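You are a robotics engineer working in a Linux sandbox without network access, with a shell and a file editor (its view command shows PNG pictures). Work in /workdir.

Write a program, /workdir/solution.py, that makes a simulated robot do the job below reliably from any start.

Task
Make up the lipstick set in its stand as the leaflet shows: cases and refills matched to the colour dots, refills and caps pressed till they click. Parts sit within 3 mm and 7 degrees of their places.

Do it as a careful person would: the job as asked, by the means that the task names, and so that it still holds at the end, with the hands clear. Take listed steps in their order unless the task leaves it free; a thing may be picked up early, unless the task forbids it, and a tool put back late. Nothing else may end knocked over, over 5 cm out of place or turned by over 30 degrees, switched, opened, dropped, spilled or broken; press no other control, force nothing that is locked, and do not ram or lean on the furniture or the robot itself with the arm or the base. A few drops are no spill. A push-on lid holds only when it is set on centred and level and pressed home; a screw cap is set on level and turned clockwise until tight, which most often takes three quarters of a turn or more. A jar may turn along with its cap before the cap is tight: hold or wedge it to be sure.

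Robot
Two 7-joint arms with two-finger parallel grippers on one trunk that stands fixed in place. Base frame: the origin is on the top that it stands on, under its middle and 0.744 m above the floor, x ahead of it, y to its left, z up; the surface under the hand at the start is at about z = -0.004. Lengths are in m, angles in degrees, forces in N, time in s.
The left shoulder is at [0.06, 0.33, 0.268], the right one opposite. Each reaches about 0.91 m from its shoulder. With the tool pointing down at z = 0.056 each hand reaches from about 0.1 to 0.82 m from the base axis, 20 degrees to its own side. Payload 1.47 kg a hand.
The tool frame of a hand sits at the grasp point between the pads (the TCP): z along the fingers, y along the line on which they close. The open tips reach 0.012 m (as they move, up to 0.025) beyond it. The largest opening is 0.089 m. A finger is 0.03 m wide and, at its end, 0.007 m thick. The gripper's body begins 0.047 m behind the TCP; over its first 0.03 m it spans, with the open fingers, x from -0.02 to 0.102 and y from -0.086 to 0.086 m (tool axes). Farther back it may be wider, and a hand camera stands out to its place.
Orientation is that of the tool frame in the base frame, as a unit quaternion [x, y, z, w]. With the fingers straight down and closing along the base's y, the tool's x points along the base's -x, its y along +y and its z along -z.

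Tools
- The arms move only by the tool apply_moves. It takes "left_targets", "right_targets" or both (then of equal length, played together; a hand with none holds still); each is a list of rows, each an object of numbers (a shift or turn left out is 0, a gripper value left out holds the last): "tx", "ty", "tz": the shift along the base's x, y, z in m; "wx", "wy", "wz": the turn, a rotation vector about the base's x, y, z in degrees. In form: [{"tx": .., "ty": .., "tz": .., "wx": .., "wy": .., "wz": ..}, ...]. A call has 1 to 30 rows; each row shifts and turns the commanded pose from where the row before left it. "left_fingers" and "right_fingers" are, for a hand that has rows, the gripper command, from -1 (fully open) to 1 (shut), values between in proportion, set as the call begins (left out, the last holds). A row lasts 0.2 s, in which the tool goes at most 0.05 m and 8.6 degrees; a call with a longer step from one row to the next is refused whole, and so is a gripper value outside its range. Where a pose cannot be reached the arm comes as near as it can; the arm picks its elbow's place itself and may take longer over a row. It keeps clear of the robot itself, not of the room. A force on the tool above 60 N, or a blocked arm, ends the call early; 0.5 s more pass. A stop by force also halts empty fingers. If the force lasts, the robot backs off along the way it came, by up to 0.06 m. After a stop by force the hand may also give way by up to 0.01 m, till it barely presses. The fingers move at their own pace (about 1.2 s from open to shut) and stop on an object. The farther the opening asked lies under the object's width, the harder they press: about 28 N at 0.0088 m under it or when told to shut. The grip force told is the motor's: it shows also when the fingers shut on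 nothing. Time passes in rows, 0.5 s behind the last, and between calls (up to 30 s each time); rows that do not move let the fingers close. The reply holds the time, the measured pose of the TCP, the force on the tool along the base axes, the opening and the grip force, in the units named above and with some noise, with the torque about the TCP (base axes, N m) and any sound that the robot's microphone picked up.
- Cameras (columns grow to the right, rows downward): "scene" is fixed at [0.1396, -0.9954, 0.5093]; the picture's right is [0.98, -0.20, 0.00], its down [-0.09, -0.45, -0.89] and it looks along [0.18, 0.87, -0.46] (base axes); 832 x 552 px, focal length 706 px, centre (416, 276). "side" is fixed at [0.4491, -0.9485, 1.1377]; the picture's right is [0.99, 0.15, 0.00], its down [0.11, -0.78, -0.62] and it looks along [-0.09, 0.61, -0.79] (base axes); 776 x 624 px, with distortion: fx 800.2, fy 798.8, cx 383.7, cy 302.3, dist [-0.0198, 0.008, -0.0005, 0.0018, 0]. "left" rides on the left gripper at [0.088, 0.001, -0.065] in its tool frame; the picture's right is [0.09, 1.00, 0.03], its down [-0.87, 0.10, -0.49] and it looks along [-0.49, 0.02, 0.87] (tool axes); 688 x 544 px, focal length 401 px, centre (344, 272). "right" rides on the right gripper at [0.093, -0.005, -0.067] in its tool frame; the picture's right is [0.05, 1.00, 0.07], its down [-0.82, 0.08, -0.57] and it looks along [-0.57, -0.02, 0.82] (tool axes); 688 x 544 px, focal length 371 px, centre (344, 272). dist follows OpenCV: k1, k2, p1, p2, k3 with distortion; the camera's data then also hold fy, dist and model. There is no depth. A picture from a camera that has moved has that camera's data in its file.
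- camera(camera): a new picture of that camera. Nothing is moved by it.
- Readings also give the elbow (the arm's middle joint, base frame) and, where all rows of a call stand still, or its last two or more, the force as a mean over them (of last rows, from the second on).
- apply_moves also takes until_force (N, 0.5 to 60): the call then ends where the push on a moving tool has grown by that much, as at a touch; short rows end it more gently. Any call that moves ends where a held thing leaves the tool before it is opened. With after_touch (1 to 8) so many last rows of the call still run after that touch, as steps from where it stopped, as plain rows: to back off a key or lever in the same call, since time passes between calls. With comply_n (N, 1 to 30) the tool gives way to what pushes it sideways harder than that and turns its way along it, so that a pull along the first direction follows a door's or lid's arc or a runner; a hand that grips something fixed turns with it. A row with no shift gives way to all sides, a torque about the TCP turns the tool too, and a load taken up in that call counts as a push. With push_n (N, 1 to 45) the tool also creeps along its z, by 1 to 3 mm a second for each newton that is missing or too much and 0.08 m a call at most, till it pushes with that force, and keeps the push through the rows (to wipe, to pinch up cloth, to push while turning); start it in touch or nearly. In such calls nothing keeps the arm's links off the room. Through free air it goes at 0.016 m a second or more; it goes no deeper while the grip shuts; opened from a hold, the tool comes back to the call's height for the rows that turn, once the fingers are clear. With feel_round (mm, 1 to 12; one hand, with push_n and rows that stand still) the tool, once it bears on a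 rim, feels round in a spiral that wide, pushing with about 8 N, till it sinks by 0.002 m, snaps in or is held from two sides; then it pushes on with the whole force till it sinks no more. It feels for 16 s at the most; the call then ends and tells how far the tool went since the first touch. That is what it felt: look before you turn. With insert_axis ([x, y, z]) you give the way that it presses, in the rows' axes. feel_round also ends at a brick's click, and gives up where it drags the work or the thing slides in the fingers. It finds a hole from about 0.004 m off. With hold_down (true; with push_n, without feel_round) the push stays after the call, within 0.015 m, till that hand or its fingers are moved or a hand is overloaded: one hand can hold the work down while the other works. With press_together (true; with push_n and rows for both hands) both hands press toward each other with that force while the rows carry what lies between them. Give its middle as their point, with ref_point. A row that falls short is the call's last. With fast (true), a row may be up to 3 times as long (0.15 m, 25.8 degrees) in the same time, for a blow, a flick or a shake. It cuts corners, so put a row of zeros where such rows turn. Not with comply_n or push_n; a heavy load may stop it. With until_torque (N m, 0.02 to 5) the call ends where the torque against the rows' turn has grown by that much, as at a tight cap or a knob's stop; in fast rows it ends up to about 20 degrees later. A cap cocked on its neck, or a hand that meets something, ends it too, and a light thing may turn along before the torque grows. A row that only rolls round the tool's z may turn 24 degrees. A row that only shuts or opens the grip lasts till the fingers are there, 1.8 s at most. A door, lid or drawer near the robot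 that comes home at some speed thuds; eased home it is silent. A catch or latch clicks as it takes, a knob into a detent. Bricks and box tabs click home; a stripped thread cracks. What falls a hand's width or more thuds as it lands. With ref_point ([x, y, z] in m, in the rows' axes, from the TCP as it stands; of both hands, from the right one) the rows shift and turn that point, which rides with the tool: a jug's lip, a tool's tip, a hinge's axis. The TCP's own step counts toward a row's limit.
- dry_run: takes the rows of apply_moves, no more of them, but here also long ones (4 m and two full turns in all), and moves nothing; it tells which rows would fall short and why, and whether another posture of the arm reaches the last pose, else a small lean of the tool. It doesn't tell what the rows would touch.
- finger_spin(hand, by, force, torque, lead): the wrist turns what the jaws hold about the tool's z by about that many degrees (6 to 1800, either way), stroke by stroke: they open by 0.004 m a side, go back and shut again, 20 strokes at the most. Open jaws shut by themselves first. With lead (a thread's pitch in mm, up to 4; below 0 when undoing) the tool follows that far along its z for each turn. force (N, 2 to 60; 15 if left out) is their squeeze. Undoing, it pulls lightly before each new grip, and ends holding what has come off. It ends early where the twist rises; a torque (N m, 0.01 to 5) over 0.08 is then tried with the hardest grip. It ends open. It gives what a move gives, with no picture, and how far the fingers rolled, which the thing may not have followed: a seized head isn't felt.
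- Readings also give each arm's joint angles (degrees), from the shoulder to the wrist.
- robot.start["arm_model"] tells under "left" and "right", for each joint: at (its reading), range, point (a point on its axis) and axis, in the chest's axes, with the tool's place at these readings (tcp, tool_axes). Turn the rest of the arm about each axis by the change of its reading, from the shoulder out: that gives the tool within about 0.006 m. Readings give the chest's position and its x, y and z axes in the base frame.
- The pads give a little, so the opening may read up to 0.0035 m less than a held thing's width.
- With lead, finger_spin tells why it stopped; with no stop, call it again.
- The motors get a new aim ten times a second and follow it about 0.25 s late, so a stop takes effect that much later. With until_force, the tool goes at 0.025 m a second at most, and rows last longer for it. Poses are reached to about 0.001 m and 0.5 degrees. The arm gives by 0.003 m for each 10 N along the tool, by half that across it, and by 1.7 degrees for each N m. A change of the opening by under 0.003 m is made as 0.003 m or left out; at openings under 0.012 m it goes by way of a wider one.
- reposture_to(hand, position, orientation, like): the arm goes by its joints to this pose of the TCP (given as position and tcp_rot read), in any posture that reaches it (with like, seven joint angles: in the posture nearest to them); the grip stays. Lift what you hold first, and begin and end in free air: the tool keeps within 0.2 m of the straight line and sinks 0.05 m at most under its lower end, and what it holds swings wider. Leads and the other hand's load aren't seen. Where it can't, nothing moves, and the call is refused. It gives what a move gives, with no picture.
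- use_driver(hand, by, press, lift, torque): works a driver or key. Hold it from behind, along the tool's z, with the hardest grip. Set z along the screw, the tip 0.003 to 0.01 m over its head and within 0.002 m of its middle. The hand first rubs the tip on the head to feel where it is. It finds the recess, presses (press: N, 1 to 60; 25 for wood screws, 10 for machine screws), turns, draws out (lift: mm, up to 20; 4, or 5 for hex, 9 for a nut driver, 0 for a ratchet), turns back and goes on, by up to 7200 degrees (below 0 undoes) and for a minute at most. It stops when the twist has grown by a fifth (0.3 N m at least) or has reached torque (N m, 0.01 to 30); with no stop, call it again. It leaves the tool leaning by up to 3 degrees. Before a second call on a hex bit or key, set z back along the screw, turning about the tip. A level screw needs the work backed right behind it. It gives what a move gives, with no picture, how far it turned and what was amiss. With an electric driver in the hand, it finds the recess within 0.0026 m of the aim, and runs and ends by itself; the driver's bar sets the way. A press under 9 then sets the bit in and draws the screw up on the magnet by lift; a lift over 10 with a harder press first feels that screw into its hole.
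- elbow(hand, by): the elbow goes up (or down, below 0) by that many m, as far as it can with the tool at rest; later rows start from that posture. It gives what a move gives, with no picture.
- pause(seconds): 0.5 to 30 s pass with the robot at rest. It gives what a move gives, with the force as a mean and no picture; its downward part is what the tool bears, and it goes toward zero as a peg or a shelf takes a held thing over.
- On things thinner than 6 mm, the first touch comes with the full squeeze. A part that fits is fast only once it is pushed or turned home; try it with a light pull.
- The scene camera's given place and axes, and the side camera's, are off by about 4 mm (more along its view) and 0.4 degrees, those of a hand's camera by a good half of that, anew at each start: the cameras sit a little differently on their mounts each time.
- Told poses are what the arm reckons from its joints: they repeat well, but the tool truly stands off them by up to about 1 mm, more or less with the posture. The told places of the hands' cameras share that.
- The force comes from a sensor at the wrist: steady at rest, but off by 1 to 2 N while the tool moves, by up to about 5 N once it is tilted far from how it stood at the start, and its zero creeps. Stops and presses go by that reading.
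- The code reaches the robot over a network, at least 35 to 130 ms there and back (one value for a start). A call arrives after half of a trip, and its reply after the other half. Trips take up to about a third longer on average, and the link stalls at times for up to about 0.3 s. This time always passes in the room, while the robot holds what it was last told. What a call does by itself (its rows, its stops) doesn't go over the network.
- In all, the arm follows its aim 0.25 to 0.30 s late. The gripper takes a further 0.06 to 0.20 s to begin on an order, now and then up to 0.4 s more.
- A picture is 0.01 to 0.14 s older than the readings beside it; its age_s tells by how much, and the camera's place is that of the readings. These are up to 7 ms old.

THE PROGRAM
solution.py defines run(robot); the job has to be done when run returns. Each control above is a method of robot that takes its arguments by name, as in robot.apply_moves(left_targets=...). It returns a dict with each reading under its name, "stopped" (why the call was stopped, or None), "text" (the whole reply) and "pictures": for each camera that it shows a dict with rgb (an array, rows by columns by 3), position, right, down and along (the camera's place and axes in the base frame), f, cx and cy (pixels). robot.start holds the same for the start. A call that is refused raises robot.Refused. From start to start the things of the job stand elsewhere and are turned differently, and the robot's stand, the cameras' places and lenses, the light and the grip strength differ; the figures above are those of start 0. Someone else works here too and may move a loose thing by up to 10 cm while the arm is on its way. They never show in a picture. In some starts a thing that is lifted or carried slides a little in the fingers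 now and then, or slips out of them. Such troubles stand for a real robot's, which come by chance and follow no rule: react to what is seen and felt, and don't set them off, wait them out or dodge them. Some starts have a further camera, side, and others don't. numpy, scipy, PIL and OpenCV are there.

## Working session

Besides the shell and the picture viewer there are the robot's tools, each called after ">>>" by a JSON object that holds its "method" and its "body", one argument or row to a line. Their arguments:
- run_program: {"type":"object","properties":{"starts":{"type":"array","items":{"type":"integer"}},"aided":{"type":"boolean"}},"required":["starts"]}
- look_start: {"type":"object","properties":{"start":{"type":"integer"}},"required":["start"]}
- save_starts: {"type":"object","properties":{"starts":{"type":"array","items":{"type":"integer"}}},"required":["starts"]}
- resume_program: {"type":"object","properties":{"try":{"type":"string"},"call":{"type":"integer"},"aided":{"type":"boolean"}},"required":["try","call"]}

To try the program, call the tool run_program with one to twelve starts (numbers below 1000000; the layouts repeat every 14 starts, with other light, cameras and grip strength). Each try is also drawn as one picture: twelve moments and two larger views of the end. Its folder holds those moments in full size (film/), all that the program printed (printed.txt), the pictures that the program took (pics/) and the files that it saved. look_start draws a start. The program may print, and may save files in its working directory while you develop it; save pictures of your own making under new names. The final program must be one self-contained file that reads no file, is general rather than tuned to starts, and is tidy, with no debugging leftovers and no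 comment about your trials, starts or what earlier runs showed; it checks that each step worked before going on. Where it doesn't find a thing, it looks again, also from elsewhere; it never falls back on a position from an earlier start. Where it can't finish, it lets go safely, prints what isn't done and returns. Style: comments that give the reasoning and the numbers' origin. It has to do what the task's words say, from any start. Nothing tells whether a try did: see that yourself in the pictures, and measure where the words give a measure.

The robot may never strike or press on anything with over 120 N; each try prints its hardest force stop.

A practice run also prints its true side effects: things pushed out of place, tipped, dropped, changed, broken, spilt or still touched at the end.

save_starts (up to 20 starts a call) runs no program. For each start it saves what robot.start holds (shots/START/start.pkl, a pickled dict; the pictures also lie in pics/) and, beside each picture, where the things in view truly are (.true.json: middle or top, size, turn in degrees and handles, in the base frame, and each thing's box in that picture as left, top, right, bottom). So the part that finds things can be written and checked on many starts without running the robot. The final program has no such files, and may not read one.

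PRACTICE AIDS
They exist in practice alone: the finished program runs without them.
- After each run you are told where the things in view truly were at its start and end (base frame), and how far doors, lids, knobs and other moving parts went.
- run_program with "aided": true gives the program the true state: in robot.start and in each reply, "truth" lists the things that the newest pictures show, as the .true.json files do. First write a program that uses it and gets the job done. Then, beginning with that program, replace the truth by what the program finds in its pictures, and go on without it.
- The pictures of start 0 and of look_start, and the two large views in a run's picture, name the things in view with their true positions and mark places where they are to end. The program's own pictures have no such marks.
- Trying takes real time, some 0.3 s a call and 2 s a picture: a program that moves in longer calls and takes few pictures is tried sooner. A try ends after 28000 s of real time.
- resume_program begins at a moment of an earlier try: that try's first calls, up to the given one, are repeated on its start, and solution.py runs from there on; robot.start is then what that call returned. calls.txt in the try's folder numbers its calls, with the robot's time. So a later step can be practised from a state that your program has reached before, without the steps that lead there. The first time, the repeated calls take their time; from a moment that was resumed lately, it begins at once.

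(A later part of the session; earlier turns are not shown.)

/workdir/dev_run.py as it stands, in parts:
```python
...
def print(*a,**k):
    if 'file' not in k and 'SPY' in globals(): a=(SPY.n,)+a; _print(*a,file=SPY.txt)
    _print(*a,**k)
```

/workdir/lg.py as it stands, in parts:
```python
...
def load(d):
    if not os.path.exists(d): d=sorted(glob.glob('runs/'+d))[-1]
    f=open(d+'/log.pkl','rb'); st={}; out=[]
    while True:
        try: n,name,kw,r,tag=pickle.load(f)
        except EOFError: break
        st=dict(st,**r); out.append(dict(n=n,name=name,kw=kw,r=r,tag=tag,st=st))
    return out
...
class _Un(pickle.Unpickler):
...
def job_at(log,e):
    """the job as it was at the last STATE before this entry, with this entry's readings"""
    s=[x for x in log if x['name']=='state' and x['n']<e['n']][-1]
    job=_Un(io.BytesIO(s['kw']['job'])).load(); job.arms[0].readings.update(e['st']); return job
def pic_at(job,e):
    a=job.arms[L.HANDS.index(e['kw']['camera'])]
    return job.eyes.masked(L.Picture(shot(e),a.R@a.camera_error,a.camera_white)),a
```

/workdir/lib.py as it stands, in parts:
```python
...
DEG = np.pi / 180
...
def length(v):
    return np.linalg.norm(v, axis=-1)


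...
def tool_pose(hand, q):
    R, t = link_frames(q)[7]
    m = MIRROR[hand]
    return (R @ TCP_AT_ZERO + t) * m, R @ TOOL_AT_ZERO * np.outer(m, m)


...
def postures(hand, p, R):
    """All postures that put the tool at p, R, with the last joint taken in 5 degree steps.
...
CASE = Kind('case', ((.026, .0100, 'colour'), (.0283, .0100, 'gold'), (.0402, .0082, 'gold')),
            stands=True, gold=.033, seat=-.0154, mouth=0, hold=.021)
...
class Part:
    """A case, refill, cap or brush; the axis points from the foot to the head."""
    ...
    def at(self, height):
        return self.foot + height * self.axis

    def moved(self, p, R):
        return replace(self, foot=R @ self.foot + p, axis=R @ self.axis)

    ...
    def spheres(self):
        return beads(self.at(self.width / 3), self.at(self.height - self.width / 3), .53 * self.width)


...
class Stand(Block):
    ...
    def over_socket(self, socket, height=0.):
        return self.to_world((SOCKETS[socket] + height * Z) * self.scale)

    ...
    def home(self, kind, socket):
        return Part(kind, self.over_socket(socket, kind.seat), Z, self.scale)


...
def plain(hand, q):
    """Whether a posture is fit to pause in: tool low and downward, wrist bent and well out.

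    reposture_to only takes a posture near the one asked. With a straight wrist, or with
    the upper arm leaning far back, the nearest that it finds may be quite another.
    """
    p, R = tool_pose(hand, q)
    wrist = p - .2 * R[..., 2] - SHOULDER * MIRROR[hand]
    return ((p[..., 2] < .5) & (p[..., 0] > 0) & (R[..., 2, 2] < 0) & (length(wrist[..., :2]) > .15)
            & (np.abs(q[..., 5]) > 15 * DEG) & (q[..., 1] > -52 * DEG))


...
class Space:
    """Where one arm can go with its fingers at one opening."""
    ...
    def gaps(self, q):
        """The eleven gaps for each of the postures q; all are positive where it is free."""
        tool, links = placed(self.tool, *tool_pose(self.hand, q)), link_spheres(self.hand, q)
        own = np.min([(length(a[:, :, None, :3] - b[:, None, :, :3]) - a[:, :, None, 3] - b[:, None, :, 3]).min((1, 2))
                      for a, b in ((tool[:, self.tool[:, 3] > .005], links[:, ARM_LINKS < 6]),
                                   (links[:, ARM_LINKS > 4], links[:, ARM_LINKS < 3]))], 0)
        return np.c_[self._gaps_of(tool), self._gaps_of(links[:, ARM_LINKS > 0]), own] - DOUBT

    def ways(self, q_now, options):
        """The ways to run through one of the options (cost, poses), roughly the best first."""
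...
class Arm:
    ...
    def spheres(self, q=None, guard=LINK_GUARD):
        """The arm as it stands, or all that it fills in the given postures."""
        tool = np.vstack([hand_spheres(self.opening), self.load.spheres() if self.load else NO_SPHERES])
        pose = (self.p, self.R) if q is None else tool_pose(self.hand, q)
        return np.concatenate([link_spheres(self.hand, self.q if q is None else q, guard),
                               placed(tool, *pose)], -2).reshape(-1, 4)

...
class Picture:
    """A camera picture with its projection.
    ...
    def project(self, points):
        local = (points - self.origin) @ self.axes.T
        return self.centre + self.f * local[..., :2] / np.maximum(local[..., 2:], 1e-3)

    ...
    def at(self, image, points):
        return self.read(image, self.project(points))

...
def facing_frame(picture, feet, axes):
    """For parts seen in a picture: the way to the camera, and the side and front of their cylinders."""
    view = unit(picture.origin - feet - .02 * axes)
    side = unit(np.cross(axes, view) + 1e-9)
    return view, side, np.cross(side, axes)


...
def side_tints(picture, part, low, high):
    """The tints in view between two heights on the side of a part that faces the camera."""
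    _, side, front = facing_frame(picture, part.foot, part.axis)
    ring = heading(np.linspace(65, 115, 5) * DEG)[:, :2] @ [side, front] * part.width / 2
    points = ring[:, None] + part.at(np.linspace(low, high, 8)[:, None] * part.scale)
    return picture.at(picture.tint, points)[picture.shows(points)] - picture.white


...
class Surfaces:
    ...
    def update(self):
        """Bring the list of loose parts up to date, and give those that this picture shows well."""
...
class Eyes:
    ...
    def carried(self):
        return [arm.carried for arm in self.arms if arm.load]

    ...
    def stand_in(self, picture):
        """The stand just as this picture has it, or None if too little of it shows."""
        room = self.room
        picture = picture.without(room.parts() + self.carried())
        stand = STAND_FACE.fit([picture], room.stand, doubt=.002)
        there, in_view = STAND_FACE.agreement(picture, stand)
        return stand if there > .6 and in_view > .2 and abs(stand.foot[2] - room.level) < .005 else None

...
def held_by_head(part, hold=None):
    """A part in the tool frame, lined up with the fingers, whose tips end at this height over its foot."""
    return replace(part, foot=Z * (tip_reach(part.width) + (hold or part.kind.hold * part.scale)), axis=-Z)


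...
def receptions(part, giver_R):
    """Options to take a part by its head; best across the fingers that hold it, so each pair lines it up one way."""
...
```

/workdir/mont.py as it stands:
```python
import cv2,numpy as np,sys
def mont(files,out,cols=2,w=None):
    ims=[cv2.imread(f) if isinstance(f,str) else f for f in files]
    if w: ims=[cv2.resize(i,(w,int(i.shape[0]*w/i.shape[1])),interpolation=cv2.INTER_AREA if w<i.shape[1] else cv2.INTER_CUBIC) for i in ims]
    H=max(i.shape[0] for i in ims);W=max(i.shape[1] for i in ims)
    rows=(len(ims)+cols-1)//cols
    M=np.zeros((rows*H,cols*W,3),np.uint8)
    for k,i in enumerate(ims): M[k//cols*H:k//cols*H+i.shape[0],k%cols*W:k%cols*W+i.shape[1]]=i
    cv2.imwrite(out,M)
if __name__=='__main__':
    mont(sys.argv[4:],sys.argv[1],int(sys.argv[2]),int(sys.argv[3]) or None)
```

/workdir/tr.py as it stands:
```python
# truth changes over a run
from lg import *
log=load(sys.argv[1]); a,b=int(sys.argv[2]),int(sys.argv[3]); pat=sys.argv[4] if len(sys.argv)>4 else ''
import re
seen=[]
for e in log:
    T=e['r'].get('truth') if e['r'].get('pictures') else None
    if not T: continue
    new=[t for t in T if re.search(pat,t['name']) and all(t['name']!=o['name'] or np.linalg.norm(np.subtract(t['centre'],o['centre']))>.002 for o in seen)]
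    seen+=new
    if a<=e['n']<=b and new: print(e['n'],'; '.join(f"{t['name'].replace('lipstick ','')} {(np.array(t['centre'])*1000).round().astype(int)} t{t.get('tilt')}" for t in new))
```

>>> {"method": "run_program", "body": {
  "starts": [3,11,7,10,5],
  "aided": true
}}

```text
start 3: the program ran to its end; ended at 735 s after 520 calls; force stops 0; side effects: none; picture: runs/041_start3/film.png
truly, at the start (base frame, m): lipstick case middle [0.313, 0.546, 0.011], turned 172.0 degrees; lipstick case middle [0.392, 0.582, 0.011], turned 121.0 degrees; lipstick case middle [0.417, 0.424, 0.011], turned -98.0 degrees; lipstick case middle [0.221, 0.389, 0.011], turned -97.0 degrees; lip brush middle [0.309, -0.144, 0.041], turned -23.0 degrees; lipstick refill middle [0.21, -0.017, -0.002], turned 179.0 degrees; clear lipstick cap middle [0.522, 0.517, 0.002], turned -45.0 degrees; lipstick refill middle [0.434, -0.058, -0.002], turned 6.0 degrees; clear lipstick cap middle [0.356, 0.336, 0.002], turned -102.0 degrees; lipstick refill middle [0.33, -0.225, -0.002], turned 100.0 degrees; clear lipstick cap middle [0.443, 0.639, 0.002], turned -127.0 degrees; lipstick refill middle [0.146, 0.164, -0.002], turned 152.0 degrees; clear lipstick cap middle [0.22, 0.44, 0.002], turned 16.0 degrees; lipstick leaflet middle [0.581, 0.153, 0.124], turned -87.0 degrees; refill holder middle [0.293, -0.063, -0.001], turned -79.0 degrees; lipstick stand middle [0.269, 0.164, 0.003], turned -131.0 degrees
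truly, at the end (base frame, m): lipstick case middle [0.331, 0.217, 0.02], turned 60.0 degrees; lipstick case middle [0.303, 0.186, 0.02], turned 64.0 degrees; lipstick case middle [0.274, 0.154, 0.02], turned 152.0 degrees; lipstick case middle [0.247, 0.122, 0.02], turned -33.0 degrees; lip brush middle [0.309, -0.144, 0.041], turned -23.0 degrees; lipstick refill middle [0.331, 0.217, 0.044], turned -128.0 degrees; clear lipstick cap middle [0.522, 0.517, 0.002], turned -45.0 degrees; lipstick refill middle [0.303, 0.186, 0.044], turned -120.0 degrees; clear lipstick cap middle [0.331, 0.217, 0.051], turned -176.0 degrees; lipstick refill middle [0.274, 0.154, 0.044], turned -143.0 degrees; clear lipstick cap middle [0.443, 0.639, 0.002], turned -127.0 degrees; lipstick refill middle [0.247, 0.122, 0.044], turned 44.0 degrees; clear lipstick cap middle [0.22, 0.44, 0.002], turned 16.0 degrees; lipstick stand middle [0.27, 0.161, 0.003], turned -132.0 degrees; lipstick leaflet middle [0.581, 0.153, 0.124], turned -87.0 degrees; refill holder middle [0.293, -0.063, -0.001], turned -79.0 degrees
403 Setback: the right arm met something: stopped in row 2 (right hand): the arm was blocked; the commanded pose is now the measured one.
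422 Setback: the right arm met something: stopped in row 2 (right hand): the arm was blocked; the commanded pose is now the measured one.
441 Setback: the right arm met something: stopped in row 2 (right hand): the arm was blocked; the commanded pose is now the measured one.
460 Setback: the right arm met something: stopped in row 2 (right hand): the arm was blocked; the commanded pose is now the measured one.
479 Setback: the right arm met something: stopped in row 2 (right hand): the arm was blocked; the commanded pose is now the measured one.
498 Setback: the right arm met something: stopped in row 2 (right hand): the arm was blocked; the commanded pose is now the measured one.
517 Setback: the right arm met something: stopped in row 2 (right hand): the arm was blocked; the commanded pose is now the measured one.
517 The job is given up: the right arm met something: stopped in row 2 (right hand): the arm was blocked; the commanded pose is now the measured one.
518 Not done: cap in place 1, cap in place 2, cap in place 3, cap in place 4, brush in place 5.
518 end cpu 53 calls 518

start 11: the program ran to its end; ended at 1257 s after 783 calls; force stops 0; side effects: none; picture: runs/041_start11/film.png
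truly, at the start (base frame, m): lipstick case middle [0.39, 0.202, 0.017], turned -164.0 degrees; lipstick case middle [0.455, 0.497, 0.017], turned -166.0 degrees; lipstick case middle [0.298, 0.31, 0.017], turned -149.0 degrees; lipstick case middle [0.349, 0.366, 0.017], turned 150.0 degrees; lip brush middle [0.129, -0.224, 0.048], turned 122.0 degrees; lipstick refill middle [0.215, -0.104, 0.003], turned -150.0 degrees; clear lipstick cap middle [0.521, 0.317, 0.008], turned 67.0 degrees; lipstick refill middle [0.377, -0.3, 0.003], turned -157.0 degrees; clear lipstick cap middle [0.309, 0.488, 0.008], turned 27.0 degrees; lipstick refill middle [0.275, -0.151, 0.003], turned -101.0 degrees; lipstick refill middle [0.243, -0.243, 0.003], turned 38.0 degrees; clear lipstick cap middle [0.343, 0.294, 0.008], turned -145.0 degrees; lipstick leaflet middle [0.593, 0.02, 0.124], turned -95.0 degrees; lipstick stand middle [0.249, 0.052, 0.009], turned -127.0 degrees
truly, at the end (base frame, m): lipstick case middle [0.308, 0.116, 0.027], turned 23.0 degrees; lipstick case middle [0.282, 0.08, 0.027], turned 127.0 degrees; lipstick case middle [0.255, 0.046, 0.027], turned -140.0 degrees; lipstick case middle [0.228, 0.011, 0.027], turned -173.0 degrees; lip brush middle [0.202, -0.023, 0.053], turned -54.0 degrees; lipstick refill middle [0.308, 0.116, 0.051], turned -140.0 degrees; clear lipstick cap middle [0.308, 0.116, 0.059], turned -167.0 degrees; lipstick refill middle [0.282, 0.08, 0.051], turned 82.0 degrees; clear lipstick cap middle [0.282, 0.08, 0.059], turned -154.0 degrees; lipstick refill middle [0.255, 0.046, 0.051], turned 67.0 degrees; clear lipstick cap middle [0.255, 0.046, 0.059], turned -173.0 degrees; lipstick refill middle [0.228, 0.011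, 0.051], turned -100.0 degrees; clear lipstick cap middle [0.228, 0.011, 0.059], turned 7.0 degrees; lipstick stand middle [0.25, 0.052, 0.009], turned -128.0 degrees; lipstick leaflet middle [0.593, 0.02, 0.124], turned -95.0 degrees; refill holder middle [0.105, -0.142, 0.005], turned -73.0 degrees
287 Setback: the refill slipped out of the right hand.
713 Setback: the brush slipped out of the left hand.
728 Setback: the brush is not where it was seen before.
746 Setback: the brush has shifted in the fingers.
774 The set is complete.
774 end cpu 114 calls 774

start 7: the program ran to its end; ended at 1125 s after 713 calls; force stops 0; side effects: none; picture: runs/041_start7/film.png
truly, at the start (base frame, m): lipstick case middle [0.164, 0.028, 0.017], turned -121.0 degrees; lipstick case middle [0.292, 0.152, 0.017], turned -141.0 degrees; lipstick case middle [0.104, 0.168, 0.017], turned -174.0 degrees; lipstick case middle [0.124, -0.112, 0.017], turned -36.0 degrees; lip brush middle [0.296, -0.494, 0.047], turned -170.0 degrees; lipstick refill middle [0.126, -0.26, 0.003], turned -144.0 degrees; clear lipstick cap middle [0.338, -0.02, 0.007], turned -122.0 degrees; lipstick refill middle [0.175, -0.279, 0.003], turned 66.0 degrees; clear lipstick cap middle [0.339, 0.076, 0.007], turned -173.0 degrees; lipstick refill middle [0.471, -0.398, 0.003], turned 163.0 degrees; clear lipstick cap middle [0.061, 0.102, 0.007], turned -106.0 degrees; lipstick refill middle [0.377, -0.33, 0.003], turned 144.0 degrees; clear lipstick cap middle [0.259, 0.095, 0.007], turned 119.0 degrees; refill holder middle [0.304, -0.411, 0.004], turned -95.0 degrees; lipstick leaflet middle [0.518, -0.107, 0.121], turned -106.0 degrees; lipstick stand middle [0.285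, -0.167, 0.009], turned -76.0 degrees
truly, at the end (base frame, m): lipstick case middle [0.274, -0.085, 0.026], turned 105.0 degrees; lipstick case middle [0.285, -0.127, 0.026], turned -36.0 degrees; lipstick case middle [0.295, -0.168, 0.026], turned 126.0 degrees; lipstick case middle [0.306, -0.209, 0.026], turned -24.0 degrees; lip brush middle [0.316, -0.251, 0.052], turned 116.0 degrees; lipstick refill middle [0.274, -0.085, 0.05], turned 90.0 degrees; clear lipstick cap middle [0.274, -0.085, 0.057], turned 74.0 degrees; lipstick refill middle [0.285, -0.127, 0.05], turned -135.0 degrees; clear lipstick cap middle [0.285, -0.127, 0.057], turned -167.0 degrees; lipstick refill middle [0.295, -0.168, 0.05], turned -60.0 degrees; clear lipstick cap middle [0.295, -0.168, 0.057], turned -105.0 degrees; lipstick refill middle [0.306, -0.209, 0.05], turned -94.0 degrees; clear lipstick cap middle [0.306, -0.209, 0.057], turned 150.0 degrees; lipstick leaflet middle [0.518, -0.107, 0.121], turned -106.0 degrees; lipstick stand middle [0.287, -0.168, 0.009], turned -76.0 degrees; refill holder middle [0.304, -0.411, 0.004], turned -95.0 degrees
133 Setback: the fingers missed the refill.
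704 The set is complete.
704 end cpu 99 calls 704

start 10: the program ran to its end; ended at 1494 s after 863 calls; force stops 0; side effects: none; picture: runs/041_start10/film.png
truly, at the start (base frame, m): lipstick case middle [0.143, 0.009, 0.014], turned -179.0 degrees; lipstick case middle [0.222, 0.009, 0.014], turned 38.0 degrees; lipstick case middle [0.337, 0.243, 0.014], turned 125.0 degrees; lipstick case middle [0.189, -0.035, 0.014], turned -5.0 degrees; lip brush middle [0.234, -0.536, 0.046], turned 33.0 degrees; lipstick refill middle [0.115, -0.187, 0.0], turned -41.0 degrees; clear lipstick cap middle [0.092, 0.195, 0.005], turned 3.0 degrees; clear lipstick cap middle [0.267, 0.193, 0.005], turned 99.0 degrees; lipstick refill middle [0.43, -0.018, 0.0], turned -114.0 degrees; clear lipstick cap middle [0.33, 0.032, 0.005], turned 107.0 degrees; clear lipstick cap middle [0.21, 0.068, 0.005], turned 28.0 degrees; lipstick leaflet middle [0.588, -0.204, 0.121], turned -101.0 degrees; lipstick stand middle [0.31, -0.193, 0.007], turned -110.0 degrees; refill holder middle [0.268, -0.457, 0.002], turned -113.0 degrees
truly, at the end (base frame, m): lipstick case middle [0.347, -0.114, 0.024], turned -49.0 degrees; lipstick case middle [0.332, -0.156, 0.024], turned 168.0 degrees; lipstick case middle [0.317, -0.198, 0.024], turned -74.0 degrees; lipstick case middle [0.302, -0.239, 0.024], turned -71.0 degrees; lip brush middle [0.234, -0.536, 0.046], turned 33.0 degrees; lipstick refill middle [0.347, -0.114, 0.049], turned 67.0 degrees; clear lipstick cap middle [0.042, 0.241, 0.005], turned 85.0 degrees; clear lipstick cap middle [0.332, -0.156, 0.057], turned -110.0 degrees; lipstick refill middle [0.317, -0.198, 0.049], turned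 -125.0 degrees; clear lipstick cap middle [0.317, -0.198, 0.057], turned 41.0 degrees; clear lipstick cap middle [0.302, -0.239, 0.057], turned 114.0 degrees; lipstick leaflet middle [0.588, -0.204, 0.121], turned -101.0 degrees; lipstick stand middle [0.31, -0.193, 0.007], turned -110.0 degrees; refill holder middle [0.268, -0.457, 0.002], turned -113.0 degrees
658 Setback: the fingers met something on the way to the cap.
665 Setback: the cap is gone from its place.
691 Setback: there is no room to grasp the cap.
712 Setback: there is no room to grasp the cap.
765 Setback: there is no room to grasp the cap.
815 Setback: there is no room to grasp the cap.
841 Setback: there is no room to grasp the cap.
841 The job is given up: there is no room to grasp the cap.
841 Not done: cap in place 1, brush in place 5.
841 end cpu 213 calls 841

start 5: the program ran to its end; ended at 793 s after 532 calls; force stops 0; side effects: none; picture: runs/041_start5/film.png
truly, at the start (base frame, m): lipstick case middle [0.185, 0.135, 0.017], turned 117.0 degrees; lipstick case middle [0.2, 0.39, 0.017], turned -148.0 degrees; lipstick case middle [0.325, 0.3, 0.017], turned 37.0 degrees; lipstick case middle [0.453, 0.392, 0.017], turned 129.0 degrees; lip brush middle [0.237, -0.292, 0.047], turned -177.0 degrees; lipstick refill middle [0.382, -0.32, 0.004], turned 140.0 degrees; clear lipstick cap middle [0.242, 0.149, 0.008], turned 114.0 degrees; lipstick refill middle [0.425, -0.253, 0.004], turned 29.0 degrees; clear lipstick cap middle [0.3, 0.207, 0.008], turned 171.0 degrees; lipstick refill middle [0.335, -0.352, 0.004], turned 62.0 degrees; clear lipstick cap middle [0.422, 0.147, 0.008], turned -59.0 degrees; lipstick refill middle [0.419, -0.182, 0.004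], turned -92.0 degrees; clear lipstick cap middle [0.425, 0.249, 0.008], turned 126.0 degrees; lipstick stand middle [0.32, 0.033, 0.01], turned -101.0 degrees; lipstick leaflet middle [0.636, 0.004, 0.126], turned -89.0 degrees; refill holder middle [0.201, -0.218, 0.005], turned -64.0 degrees
truly, at the end (base frame, m): lipstick case middle [0.346, 0.113, 0.026], turned -44.0 degrees; lipstick case middle [0.337, 0.072, 0.026], turned -12.0 degrees; lipstick case middle [0.329, 0.031, 0.026], turned 27.0 degrees; lipstick case middle [0.321, -0.011, 0.026], turned 57.0 degrees; lip brush middle [0.237, -0.292, 0.047], turned -177.0 degrees; lipstick refill middle [0.346, 0.113, 0.05], turned 88.0 degrees; clear lipstick cap middle [0.346, 0.113, 0.057], turned -86.0 degrees; lipstick refill middle [0.337, 0.072, 0.05], turned 78.0 degrees; clear lipstick cap middle [0.3, 0.207, 0.008], turned 171.0 degrees; lipstick refill middle [0.329, 0.031, 0.05], turned 93.0 degrees; clear lipstick cap middle [0.2, 0.051, 0.008], turned -104.0 degrees; lipstick refill middle [0.321, -0.011, 0.05], turned -102.0 degrees; clear lipstick cap middle [0.425, 0.249, 0.008], turned 126.0 degrees; lipstick stand middle [0.322, 0.034, 0.01], turned -101.0 degrees; lipstick leaflet middle [0.636, 0.004, 0.126], turned -89.0 degrees; refill holder middle [0.201, -0.218, 0.005], turned -64.0 degrees
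287 Setback: no free pose for the left arm.
345 Setback: no free pose for the left arm.
346 Setback: no free pose for the left arm.
347 Setback: no free pose for the left arm.
465 Setback: no free pose for the left arm.
466 Setback: no free pose for the left arm.
467 Setback: no free pose for the left arm.
498 Setback: no free pose for the left arm.
498 The job is given up: no free pose for the left arm.
508 Not done: cap in place 2, cap in place 3, cap in place 4, brush in place 5.
508 end cpu 68 calls 508
```

```bash
cd /workdir && ./st 041_start{3,11,7,10,5}; ./sl 041_start3 385 404 130 | awk 'NR<5||NR>15'; ./sl 041_start10 648 659 120; python tr.py 041_start10 640 700 cap | cut -c1-150|tail -4; ./sl 041_start5 282 290 200;  grep -E "^[0-9]+ dry .*short" runs/041_start{5,10}/log.txt | cut -d: -f2- | sed -E 's/\[.(left|right)_targets.\] //; s/hand would fall short: //' | cut -c1-120 | awk 'NR%3==1'
```

```text
041_start3: |cas 0.5 |cas 0.7 |cas -0.5 |cas -0.3 |ref 2.3 sn21 |ref 0.8 sn19 |ref 1.8 sn20 |ref 1.7 sn19 |cap -0.4* draw13 !403 !422 !441 !460 !479 !498 !517
041_start11: |cas -0.1 |cas 0.3 |cas 0.1 |cas 0.5 |ref 1.6 sn9 |ref 2.7 sn11 |ref 1.6 sn8 |ref !287 |ref 1.6 sn7 |cap 0.2 draw5 0.5 draw5 0.4 draw5 1.5 sn38 |cap 1.9 sn33 |cap put_ |cap 0.5* draw5 1.9 sn40 |cap 1.7 sn39 |bru !713 |bru !728 |bru !746 0.8
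041_start7: |cas 0.2 |cas 0.5 |cas -0.2 |cas 0.4 |ref !133 |ref put_ |ref put_ |ref 2.3 sn9 |ref 2.3 sn11 |ref put_ |ref sn-1 1.4 |ref sn0 1.9 |cap 1.5 sn37 |cap 1.5 sn37 |cap 0.2 draw5 1.8** sn39 |cap 1.7 sn41 |bru 0.3
041_start10: |cas -0.2 |cas 0.8*** |cas -0.0 |cas 0.2 |ref 2.8 sn14 |ref 2.7 sn15 |ref 1.6 sn14 |ref 1.2 sn12 |cap 0.3* draw5 0.3 draw5 1.5 sn35 |cap 0.6 draw5 0.2 draw5 1.7** sn38 |cap 0.5 draw5 1.6 sn37 |cap !658 |cap !665 |cap !691 |cap !712 |cap !765 |cap !815 |cap !841
041_start5: |cas -0.1 |cas 0.4 |cas 0.4 |cas -0.1 |ref 1.2 sn13 |ref 1.1 sn6 |ref 2.6 sn9 |ref !287 3.0 sn9 |cap !345 !346 !347 put_ |cap 1.6***** sn40 |cap !465 !466 !467 put_ |cap !498 put_
385 repos r -> [330.2 216.8 162. ] F [0.5, 0.2, -0.2] w 0.0 
387 camera right press_home
388 r [ 0.6 0.1 -37.6] for=5 -> [331.4 217.7 124.1] F [0.6, 0.1, 0.3] w 0.0 
389 r [ -0.3 -0.8 -19.7] for=4 -> [331.4 217.1 105. ] F [0.8, 0.0, 0.1] w 0.0 
401 r [-0.5 -1.2 -3.3] -> [331.5 216.8 96.3] F [1.0, -0.2, 44.5] w 0.0 
402 r [-0.5 -1.2 -3.3] -> [331.9 217.7 97.6] F [0.4, -0.4, 3.1] w 0.0 ['stopped in row 2 (right hand): the arm was blocked; the co
403 r [ 0. 0. 64.4] -> [331.8 217.2 160.5] F [0.6, 0.1, 0.1] w 0.0 
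[383-403] press_home right EXC 1s
403 Setback: the right arm met something: stopped in row 2 (right hand): the arm was blocked; the commanded pose is now the measur
404 repos r -> [330.8 216.8 162. ] F [0.7, 0.0, -0.1] w 0.0 
648 l [ 0. 0. 64.6] -> [ 332. -156.4 169.2] F [0.4, -0.1, -0.2] w 0.0 
[629-648] press_home left None 0s
649 l fin=0.32 -> [ 331.7 -156.5 169.2] F [0.4, -0.2, -0.3] w 0.0301 
650 repos l -> [ 349.4 -171.2 248. ] F [0.0, -1.0, -0.1] w 0.0301 
651 repos l -> [209.9 83.2 122.5] F [-0.2, -1.0, 0.0] w 0.0301 
652 repos l -> [ 68.2 195.1 88.5] F [0.9, -0.2, -0.2] w 0.0301 
654 camera left take
655 l [ 0.3 -0.1 -0.3] -> [ 68.9 193.9 88.3] F [0.5, 0.1, 0.0] w 0.0301 
656 l [ -0.3 0.7 -45.1] for=5 -> [ 68.7 195.1 43.3] F [0.5, -0.2, 0.0] w 0.0301 
657 l [ -0.2 -0.1 -20.1] for=4 -> [ 68.3 195.4 26.5] F [0.4, 0.1, -0.1] w 0.0301 ['stop']
658 l [ 0. 0. 61.8] -> [ 68.7 195.7 88.5] F [0.4, -0.4, 0.1] w 0.0301 
[649-658] take cap [0.0918 0.196 0.0042] EXC 1s
658 Setback: the fingers met something on the way to the cap.
659 r fin=0.14 -> [ 371.1 -340.9 212.4] F [0.9, -0.7, -0.4] w 0.0381 
665 clear cap [ 42 241   5] t90
282 r fin=1 -> [ 324. -370.8 24.7] F [-0.1, -0.1, -0.2] w 0.0125 
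283 r [ 0. 0. 64.8] -> [ 324.1 -370.8 89.2] F [0.1, -0.4, -0.6] w 0.0125 
[272-283] take refill [ 0.3344 -0.3511 0.0022] right 1s
284 l fin=0.27 -> [343.2 115.1 140.4] F [-0.1, 0.2, -0.2] w 0.032 
285 repos r -> [ 400.4 -114.2 139.3] F [1.2, 0.3, 0.5] w 0.0125 
286 repos r -> [323.9 -69. 164.8] F [1.1, 0.6, 0.4] w 0.0125 
287 repos r -> [204.7 35.7 121.9] F [0.5, 0.8, 0.1] w 0.0125 
[284-287] hand_over right EXC 1s
287 Setback: no free pose for the left arm.
288 repos r -> [205.2 35.5 122. ] F [0.6, 0.7, -0.1] w 0.0125 
289 repos l -> [493.5 239.9 292.4] F [1.0, -1.1, 0.5] w 0.032 
290 repos l -> [378.4 262.2 252.6] F [1.2, -0.2, 1.4] w 0.032 
675 dry left row 3 (row 3: the arm would meet the robot's body; short by 0.022 m and 0.0 degrees; no clear posture reach
689 dry left row 2, 3 (row 2: the arm would meet the robot's body; short by 0.008 m and 0.0 degrees; no clear posture re
699 dry left row 3 (row 3: the arm would meet the robot's body; short by 0.021 m and 0.0 degrees; no clear posture reach
718 dry left row 2, 3 (row 2: the arm would meet the robot's body; short by 0.012 m and 0.0 degrees; no clear posture re
744 dry left row 2, 3 (row 2: the arm would meet the robot's body; short by 0.004 m and 0.0 degrees; no clear posture re
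763 dry right row 3 (row 3: the arm would meet the robot's body; short by 0.022 m and 0.0 degrees; no clear posture reac
796 dry left row 1, 2, 3 (row 1: the arm would meet the robot's body; short by 0.015 m and 0.0 degrees; no clear posture
822 dry left row 2, 3 (row 2: the arm would meet the robot's body; short by 0.012 m and 0.0 degrees; no clear posture re
834 dry left row 2, 3 (row 2: the arm would meet the robot's body; short by 0.007 m and 0.0 degrees; no clear posture re
```

```bash
cd /workdir && ./sl 041_start3 355 402 120 | grep -v -E "repos|for=5" | sed -E 's/ w 0.0[0-9]* ?//'; python - <<'E'
from lg import *
log=load('041_start3')
for e in log:
    if e['name']=='camera' and 350<e['n']<410: print(e['n'],[(t['name'][-4:],t['centre'],t['tilt']) for t in e['r']['truth'] if L.length(np.array(t['centre'])[:2]-[.331,.217])<.01])
E
cat vz.py; python vz.py 041_start3 .331 .217 12 >/dev/null
```

```text
356 r [ 0.2 0. -20. ] for=4 -> [291.3 223.5 75.5] F [0.1, 0.2, -0.1]
357 r [ 0. 0. -19.5] for=4 -> [291.4 223.2 63.3] F [0.4, 0.0, 0.4]['stop']
358 r [ 0. 0. 78.] -> [291. 223.1 141.3] F [0.3, 0.0, 0.0]
359 r [39.6 -6.3 0.2] -> [330.9 216.8 140.7] F [0.1, 0.3, 0.1]
361 r [ -0.4 -0.3 -20.4] for=4 -> [330.1 217. 92.6] F [-0.1, 0.2, -0.2]
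362 r [ 0. 0. -25.6] for=4 -> [330.1 217.8 87.2] F [0.4, 0.1, 0.9]['stop']
363 r [ 0. 0. -20.2] for=4 -> [330.4 217.7 87.1] F [0.3, -0.1, 0.6]['stop']
364 r [0. 0. 5.2] -> [330.5 217.3 91.8] F [0.3, 0.1, -0.2]
366 r [-0.1 -0.9 -0.7] for=4 -> [330.1 215.3 91.9] F [0.2, 0.1, -0.2]
367 r [ 0. 0. -24.9] for=4 -> [330.4 215.8 75.6] F [0.5, 0.3, 0.7]['stop']
[360-367] sink True dz -0.4 aside [-0.9 -0.5] 0s
368 r [0. 0. 4.] for=4 -> [330.1 215.4 79.5] F [0.2, 0.2, -0.2]
369 r [-0. 0. 9.5] -> [329.5 215.6 89.7] F [0.4, 0.0, -0.5]
370 camera right draw_off
371 r [-0. 0. 7.] -> [329.7 215.1 97. ] F [0.2, 0.2, -0.2]
372 camera right draw_off
373 r [ 0.7 0.7 -17.4] for=4 -> [329.7 215.6 96.2] F [0.2, 0.1, -0.1]['stop']
374 r [-0. -0. 9.5] -> [329.9 215.3 106.4] F [0.4, 0.1, -0.1]
375 camera right draw_off
376 r [ 0.5 0.5 -26.8] for=4 -> [330.4 216.2 96.8] F [0.5, 0.2, -0.3]['stop']
377 r [-0. -0. 9.5] -> [330.2 215.6 107.3] F [0.3, -0.2, -0.1]
378 camera right draw_off
379 r [0.2 0.2 0. ] -> [330.5 216.3 107.1] F [0.3, -0.1, -0.2]
380 r [ 0. 0. -35.5] for=4 -> [330. 215.6 97. ] F [0.5, -0.1, 0.2]['stop']
[368-380] draw_off right False 1s
381 r fin=0.3 -> [330. 215.6 97. ] F [0.4, -0.1, 0.4]
382 r [ 0. 0. 43.7] -> [330.2 215.5 140.7] F [0.4, -0.1, 0.0]
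[346-382] insert right None 2s
383 r fin=1 -> [330.5 215.9 140.7] F [0.5, 0.0, -0.1]
387 camera right press_home
389 r [ -0.3 -0.8 -19.7] for=4 -> [331.4 217.1 105. ] F [0.8, 0.0, 0.1]
390 r [ 0. 0. -13.6] for=4 -> [331.6 216.8 97.7] F [0.5, 0.2, 0.8]['stop']
391 r [-0.5 -1.2 -3.3] -> [331. 216.2 97.4] F [0.8, 0.0, 4.4]
392 r [-0.2 -0.9 -3.3] -> [331.5 217.1 97.1] F [0.7, -0.1, 9.2]
393 r [-0.5 -1.3 -3.3] -> [331.7 217. 97. ] F [0.6, 0.2, 12.9]
394 r [-0.6 -1.3 -3.3] -> [331.9 217.2 96.8] F [0.5, 0.0, 16.7]
395 r [-0.7 -1.4 -3.3] -> [331.8 217.1 96.8] F [0.7, 0.2, 20.0]
396 r [-0.6 -1.3 -3.3] -> [331.6 216.8 96.6] F [1.0, 0.6, 24.8]
397 r [-0.5 -1.2 -3.3] -> [331.6 216.4 96.7] F [0.7, 0.2, 28.5]
398 r [-0.5 -1. -3.3] -> [331.4 216.5 96.6] F [1.2, -0.2, 32.3]
399 r [-0.4 -1. -3.3] -> [331.5 216.9 96.4] F [0.8, 0.2, 37.2]
400 r [-0.5 -1.2 -3.3] -> [331.6 216.9 96.4] F [0.8, -0.3, 40.7]
401 r [-0.5 -1.2 -3.3] -> [331.5 216.8 96.3] F [1.0, -0.2, 44.5]
402 r [-0.5 -1.2 -3.3] -> [331.9 217.7 97.6] F [0.4, -0.4, 3.1]['stopped in row 2 (right hand): the arm was block
352 [('case', [0.33, 0.216, 0.02], 0), ('fill', [0.33, 0.216, 0.044], 0), (' cap', [0.327, 0.218, 0.116], 0)]
353 [('case', [0.33, 0.216, 0.02], 0), ('fill', [0.33, 0.216, 0.044], 0), (' cap', [0.327, 0.218, 0.116], 0)]
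370 [('case', [0.33, 0.217, 0.028], 2), ('fill', [0.33, 0.217, 0.051], 2), (' cap', [0.329, 0.217, 0.065], 0)]
372 [('case', [0.331, 0.218, 0.035], 5), ('fill', [0.329, 0.217, 0.058], 5), (' cap', [0.329, 0.217, 0.072], 0)]
375 [('case', [0.333, 0.218, 0.044], 10), ('fill', [0.329, 0.216, 0.067], 10), (' cap', [0.329, 0.217, 0.082], 0)]
378 [('case', [0.333, 0.219, 0.045], 11), ('fill', [0.329, 0.217, 0.068], 10), (' cap', [0.329, 0.217, 0.082], 0)]
387 [('case', [0.331, 0.218, 0.02], 0), ('fill', [0.331, 0.218, 0.044], 0), (' cap', [0.331, 0.217, 0.051], 0)]
406 [('case', [0.331, 0.217, 0.02], 0), ('fill', [0.331, 0.217, 0.044], 0), (' cap', [0.331, 0.217, 0.051], 0)]
# zoom on a point in all pictures of a run that show it: vz.py run x y max [run x y max ...]
from lg import *
from mont import mont
ims=[]; A=sys.argv[1:]
for run,x,y,m in zip(A[::4],A[1::4],A[2::4],A[3::4]):
    log=load(run); P=np.array([float(x),float(y),.003]); c=[]
    for e in log:
        if e['name']!='camera': continue
        if not any(np.linalg.norm((t['centre']-P)[:2])<.02 for t in e['r'].get('truth') or []): continue
        pic=L.Picture(shot(e)); u=pic.project(P); d=np.linalg.norm(pic.origin-P)
        if 50<u[0]<640 and 50<u[1]<400: c.append((d,e,u))
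    for d,e,u in sorted(c,key=lambda c:c[0])[:int(m)]:
        r=int(.06*390/d); im=cv2.getRectSubPix(shot(e)['rgb'][...,::-1].copy(),(2*r,2*r),tuple(u.tolist()))
        im=cv2.resize(im,(280,280),interpolation=cv2.INTER_CUBIC); cv2.putText(im,f"{run[-2:]}:{e['n']}",(4,18),0,.6,(0,255,255),2); ims.append(im)
mont(ims,'o.png',4)
```

```bash
cd /workdir && cat > mk_draw.py <<'E'
from lg import *
D=[]
for run in sorted(glob.glob('runs/03[5-9]_*')+glob.glob('runs/0[4-9]*')):
    if not os.path.exists(run+'/log.pkl'): continue
    log=load(run)
    for e in log:
        if e['name']=='camera' and e['tag']=='draw_off' and e['r'].get('truth'):
            try: job=job_at(log,e)
            except Exception: continue
            for a in job.arms: a.load=a.load if a.hand==e['kw']['camera'] else None
            pic,a=pic_at(job,e); room=job.room
            if not a.load: a.load=L.held_by_head(room.stand.home(L.CAP,0))
            i=int(np.argmin([L.length((room.stand.over_socket(k)-a.p)[:2]) for k in range(4)]))
            T=[t for t in e['r']['truth'] if 'case' in t['name'] and L.length((t['centre']-a.p)[:2])<.015]; S=[t for t in e['r']['truth'] if 'stand' in t['name']]
            if not T or not S: continue
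            st=job.eyes.stand_in(pic)
            D.append(dict(run=run[5:],n=e['n'],shot=e['r']['pictures'][a.hand],corr=a.R@a.camera_error,white=a.camera_white,case=(st or room.stand).over_socket(i,L.CASE.seat),scale=room.scale,ok=bool(st),colour=room.colours[i],lift=T[0]['centre'][2]-S[0]['centre'][2]-.0172*room.scale))
pickle.dump(D,open('draw.pkl','wb')); print(len(D))
E
python mk_draw.py; cat > t_draw.py <<'E'
from lg import *
from lib import *
from mont import mont
ims=[]
for d in pickle.load(open('draw.pkl','rb')):
    pic=Picture(dict(d['shot'],rgb=cv2.imdecode(d['shot']['rgb'],1)),d['corr'],d['white']); case=Part(CASE,d['case'],Z,d['scale'])
    body,neck=(complex(*side_tints(pic,case,low,low+.0035).sum(0)) for low in (.0195,.030))
    a=np.angle(neck*body.conjugate())/DEG
    print(d['run'][1:3]+d['run'][9:],d['n'],round(d['lift']*1000),round(a),'' if d['ok'] else 'NOFIT',end=' | ')
    if d['lift']>.002 or a<25 or len(ims)<2:
        u=pic.project(case.at(.034)); im=pic.rgb.astype(np.uint8)[...,::-1].copy(); _,side,front=facing_frame(pic,case.foot,Z)
        for h in (.0195,.023,.030,.0335): cv2.circle(im,tuple(pic.project(case.at(h*case.scale)+front*case.width/2).round().astype(int)),0,(0,255,0))
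        im=cv2.resize(cv2.getRectSubPix(im,(110,110),tuple(u.tolist())),(240,240),interpolation=cv2.INTER_CUBIC); cv2.putText(im,f"{d['n']} {d['lift']*1000:.0f}",(4,18),0,.6,(0,255,255),2); ims.append(im)
mont(ims[:15],'o.png',5)
E
python t_draw.py
```

```text
64
352 400 0 52  | 352 487 0 58  | 354 395 0 51  | 354 413 0 31  | 354 553 0 38  | 354 556 0 38  | 3611 195 1 50  | 3611 245 1 48  | 3611 295 1 51  | 3612 513 0 31  | 3612 598 0 29  | 3613 444 -1 27  | 366 371 6 38  | 366 389 1 35  | 368 406 -1 41  | 368 424 -1 28  | 368 502 -1 47  | 368 587 -1 43  | 3810 410 -1 58  | 3810 412 -1 54  | 3810 430 -1 43  | 3810 432 -1 42  | 391 659 0 57  | 391 661 0 57  | 3912 493 0 32  | 3912 495 0 32  | 3912 597 0 30  | 3912 599 0 32  | 396 357 1 42  | 396 359 1 40  | 396 377 1 25  | 396 379 1 23  | 396 473 1 46  | 396 475 1 43  | 399 509 5 20  | 399 511 0 17  | 399 536 -1 83  | 399 538 -1 83  | 399 652 -1 23  | 399 654 -1 23  | 4110 381 -1 56  | 4110 383 -1 56  | 4110 401 -1 40  | 4110 403 -1 37  | 4110 486 -1 47  | 4110 488 -1 47  | 4110 508 -1 35  | 4110 510 -1 39  | 4110 606 -1 55  | 4110 608 -1 56  | 4111 377 1 45  | 4111 379 1 45  | 4111 397 1 29  | 4111 399 1 27  | 4111 417 1 70  | 4111 419 1 73  | 4111 596 1 33  | 4111 598 1 34  | 413 370 8 13  | 413 372 15 -5  | 413 375 24 -14  | 413 378 25 -2  | 417 561 0 80  | 417 563 0 81  | 
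```

View /workdir/o.png

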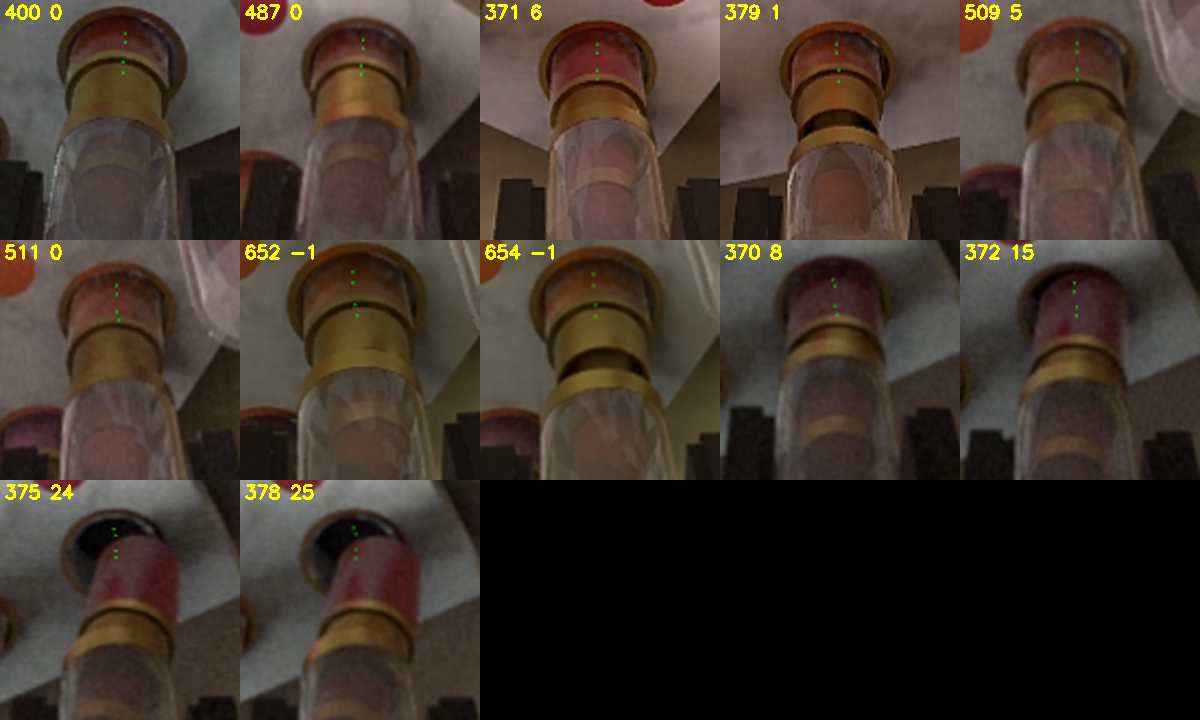

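```bash
cd /workdir && cat > t_draw2.py <<'E'
from lg import *
from lib import *
o=[]
for d in pickle.load(open('draw.pkl','rb')):
    pic=Picture(dict(d['shot'],rgb=cv2.imdecode(d['shot']['rgb'],1)),d['corr'],d['white']); case=Part(CASE,d['case'],Z,d['scale'])
    lifts=np.arange(-.002,.016,.0005)
    def hue_step(h):
        below,above=(complex(*side_tints(pic,case,h+a,h+b).sum(0)) for a,b in ((-.003,-.0005),(.0005,.002)))
        return np.angle(above*below.conjugate())
    s=np.array([hue_step(.026+l) for l in lifts])
    o.append(f"{d['lift']*1000:.0f}:{lifts[s.argmax()]*1000:.1f}({s.max()/DEG:.0f},{s[(lifts>.003)!=(lifts[s.argmax()]>.003)].max()/DEG:.0f})")
print(' '.join(o))
E
python t_draw2.py; python - <<'E'
from lg import *
from lg import _Un
from lib import *
import collections
C=collections.Counter()
for run in glob.glob('runs/03[89]*')+glob.glob('runs/041*'):
    for e in load(run):
        if e['name']=='dry_run': C[re.sub(r'[-\d.,]+ ?|left|right','',e['r']['text'])[:230]]+=1
print(C)
log=load('041_start5')
for n in (287,345,465,498):
    s=[x for x in log if x['name']=='state' and x['n']<=n][-1]
    job=_Un(io.BytesIO(s['kw']['job'])).load(); room=job.room; job.arms[0].readings.update([e for e in log if e['n']==n][-1]['st'])
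    g=[a for a in job.arms if a.load][0]; t=g.other; op=g.load.width+.02
    like=np.radians([e for e in log if e['n']<=n and e['name']=='reposture_to' and e['kw']['hand']==g.hand][-1]['kw']['like'])
    print(n,((g.q-like)/DEG).round(),g.carried.foot.round(2))
    for q in (None,like):
        p,R=(g.p,g.R) if q is None else tool_pose(g.hand,q)
        sp=Space(room,t.hand,op,g.spheres(q)[:-len(g.load.spheres())]); O=receptions(g.load.moved(p,R),R)
        W=list(sp.ways(t.q,O)); print('  ',len(W),W and (round(W[0].cost,1),(sp.gaps(W[0].postures).min(0)*1000).round(),(W[0].postures[-1]/DEG).round()))
E
```

```text
0:0.0(45,3) 0:0.0(43,7) -0:1.0(44,11) -0:0.5(28,4) -0:-0.5(35,1) -0:-0.5(34,1) 1:0.5(48,7) 1:1.0(46,9) 1:0.0(46,3) 0:-2.0(28,21) 0:0.5(34,2) -1:0.5(30,6) 6:5.0(48,19) 1:-1.0(28,8) -1:1.5(41,16) -1:0.0(27,3) -1:1.5(42,18) -1:0.5(37,9) -1:0.5(49,7) -1:1.0(47,11) -1:-0.5(36,6) -1:-0.5(34,3) 0:1.0(62,8) 0:0.5(56,7) 0:0.0(34,2) 0:0.0(34,2) 0:0.0(34,3) 0:-0.5(31,2) 1:0.5(46,9) 1:1.5(42,10) 1:0.0(29,13) 1:0.0(28,11) 1:0.0(44,12) 1:0.0(41,12) 5:5.0(32,13) 0:6.0(30,8) -1:0.0(67,1) -1:-0.5(65,2) -1:0.5(26,5) -1:1.0(25,7) -1:0.5(50,7) -1:0.0(46,5) -1:0.0(36,6) -1:0.0(34,2) -1:0.0(55,18) -1:0.0(51,17) -1:-0.5(40,13) -1:-0.5(37,14) -1:0.0(57,13) -1:0.0(54,10) 1:0.0(40,2) 1:0.5(40,6) 1:1.0(29,8) 1:1.0(28,7) 1:0.5(59,8) 1:1.0(58,15) 1:0.0(30,2) 1:0.0(27,3) 8:7.0(45,2) 15:14.5(44,1) 24:0.5(4,-1) 25:-2.0(2,-0) -0:-0.5(69,4) -0:-0.5(66,2)
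Counter({'every row is in reach': 474, " hand would fall short: row (row : the arm would meet the robot's body; short by m and degrees; no clear posture reaches the last pose from here)": 26, " hand would fall short: row (row : the arm would meet the robot's body; short by m and degrees; no clear posture reaches the last pose from here; it does with the tool turned by [] degrees about the base axes)": 20})
287 [ 1.  0. -0. -0. -0. -0.  1.] [0.2  0.05 0.11]
   0 []
   5 (np.float64(3.2), array([112., 392., 310., 111.,   3., 207.,  44., 407., 197.,  48.,   0.]), array([  65.,  -42.,  -35.,  173., -148.,   -8., -160.]))
345 [ 3. -0. -3.  0.  0. -0.  0.] [0.2  0.05 0.11]
   0 []
   4 (np.float64(3.4), array([107., 381., 308., 123.,   7., 206.,  44., 407., 197.,  48.,   0.]), array([  66.,  -42.,  -35.,  173., -148.,   -7., -130.]))
465 [ 1.  0. -0.  0.  0. -0.  0.] [0.2  0.05 0.11]
   0 []
   4 (np.float64(3.4), array([107., 381., 308., 124.,   7., 206.,  44., 407., 197.,  48.,   0.]), array([  66.,  -42.,  -35.,  173., -148.,   -7., -130.]))
498 [-1.  0.  1.  0. -0.  0.  0.] [0.2  0.05 0.11]
   0 []
   4 (np.float64(3.5), array([107., 381., 308., 123.,   7., 206.,  44., 407., 197.,  48.,   0.]), array([  66.,  -42.,  -35.,  173., -148.,   -7., -130.]))
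```

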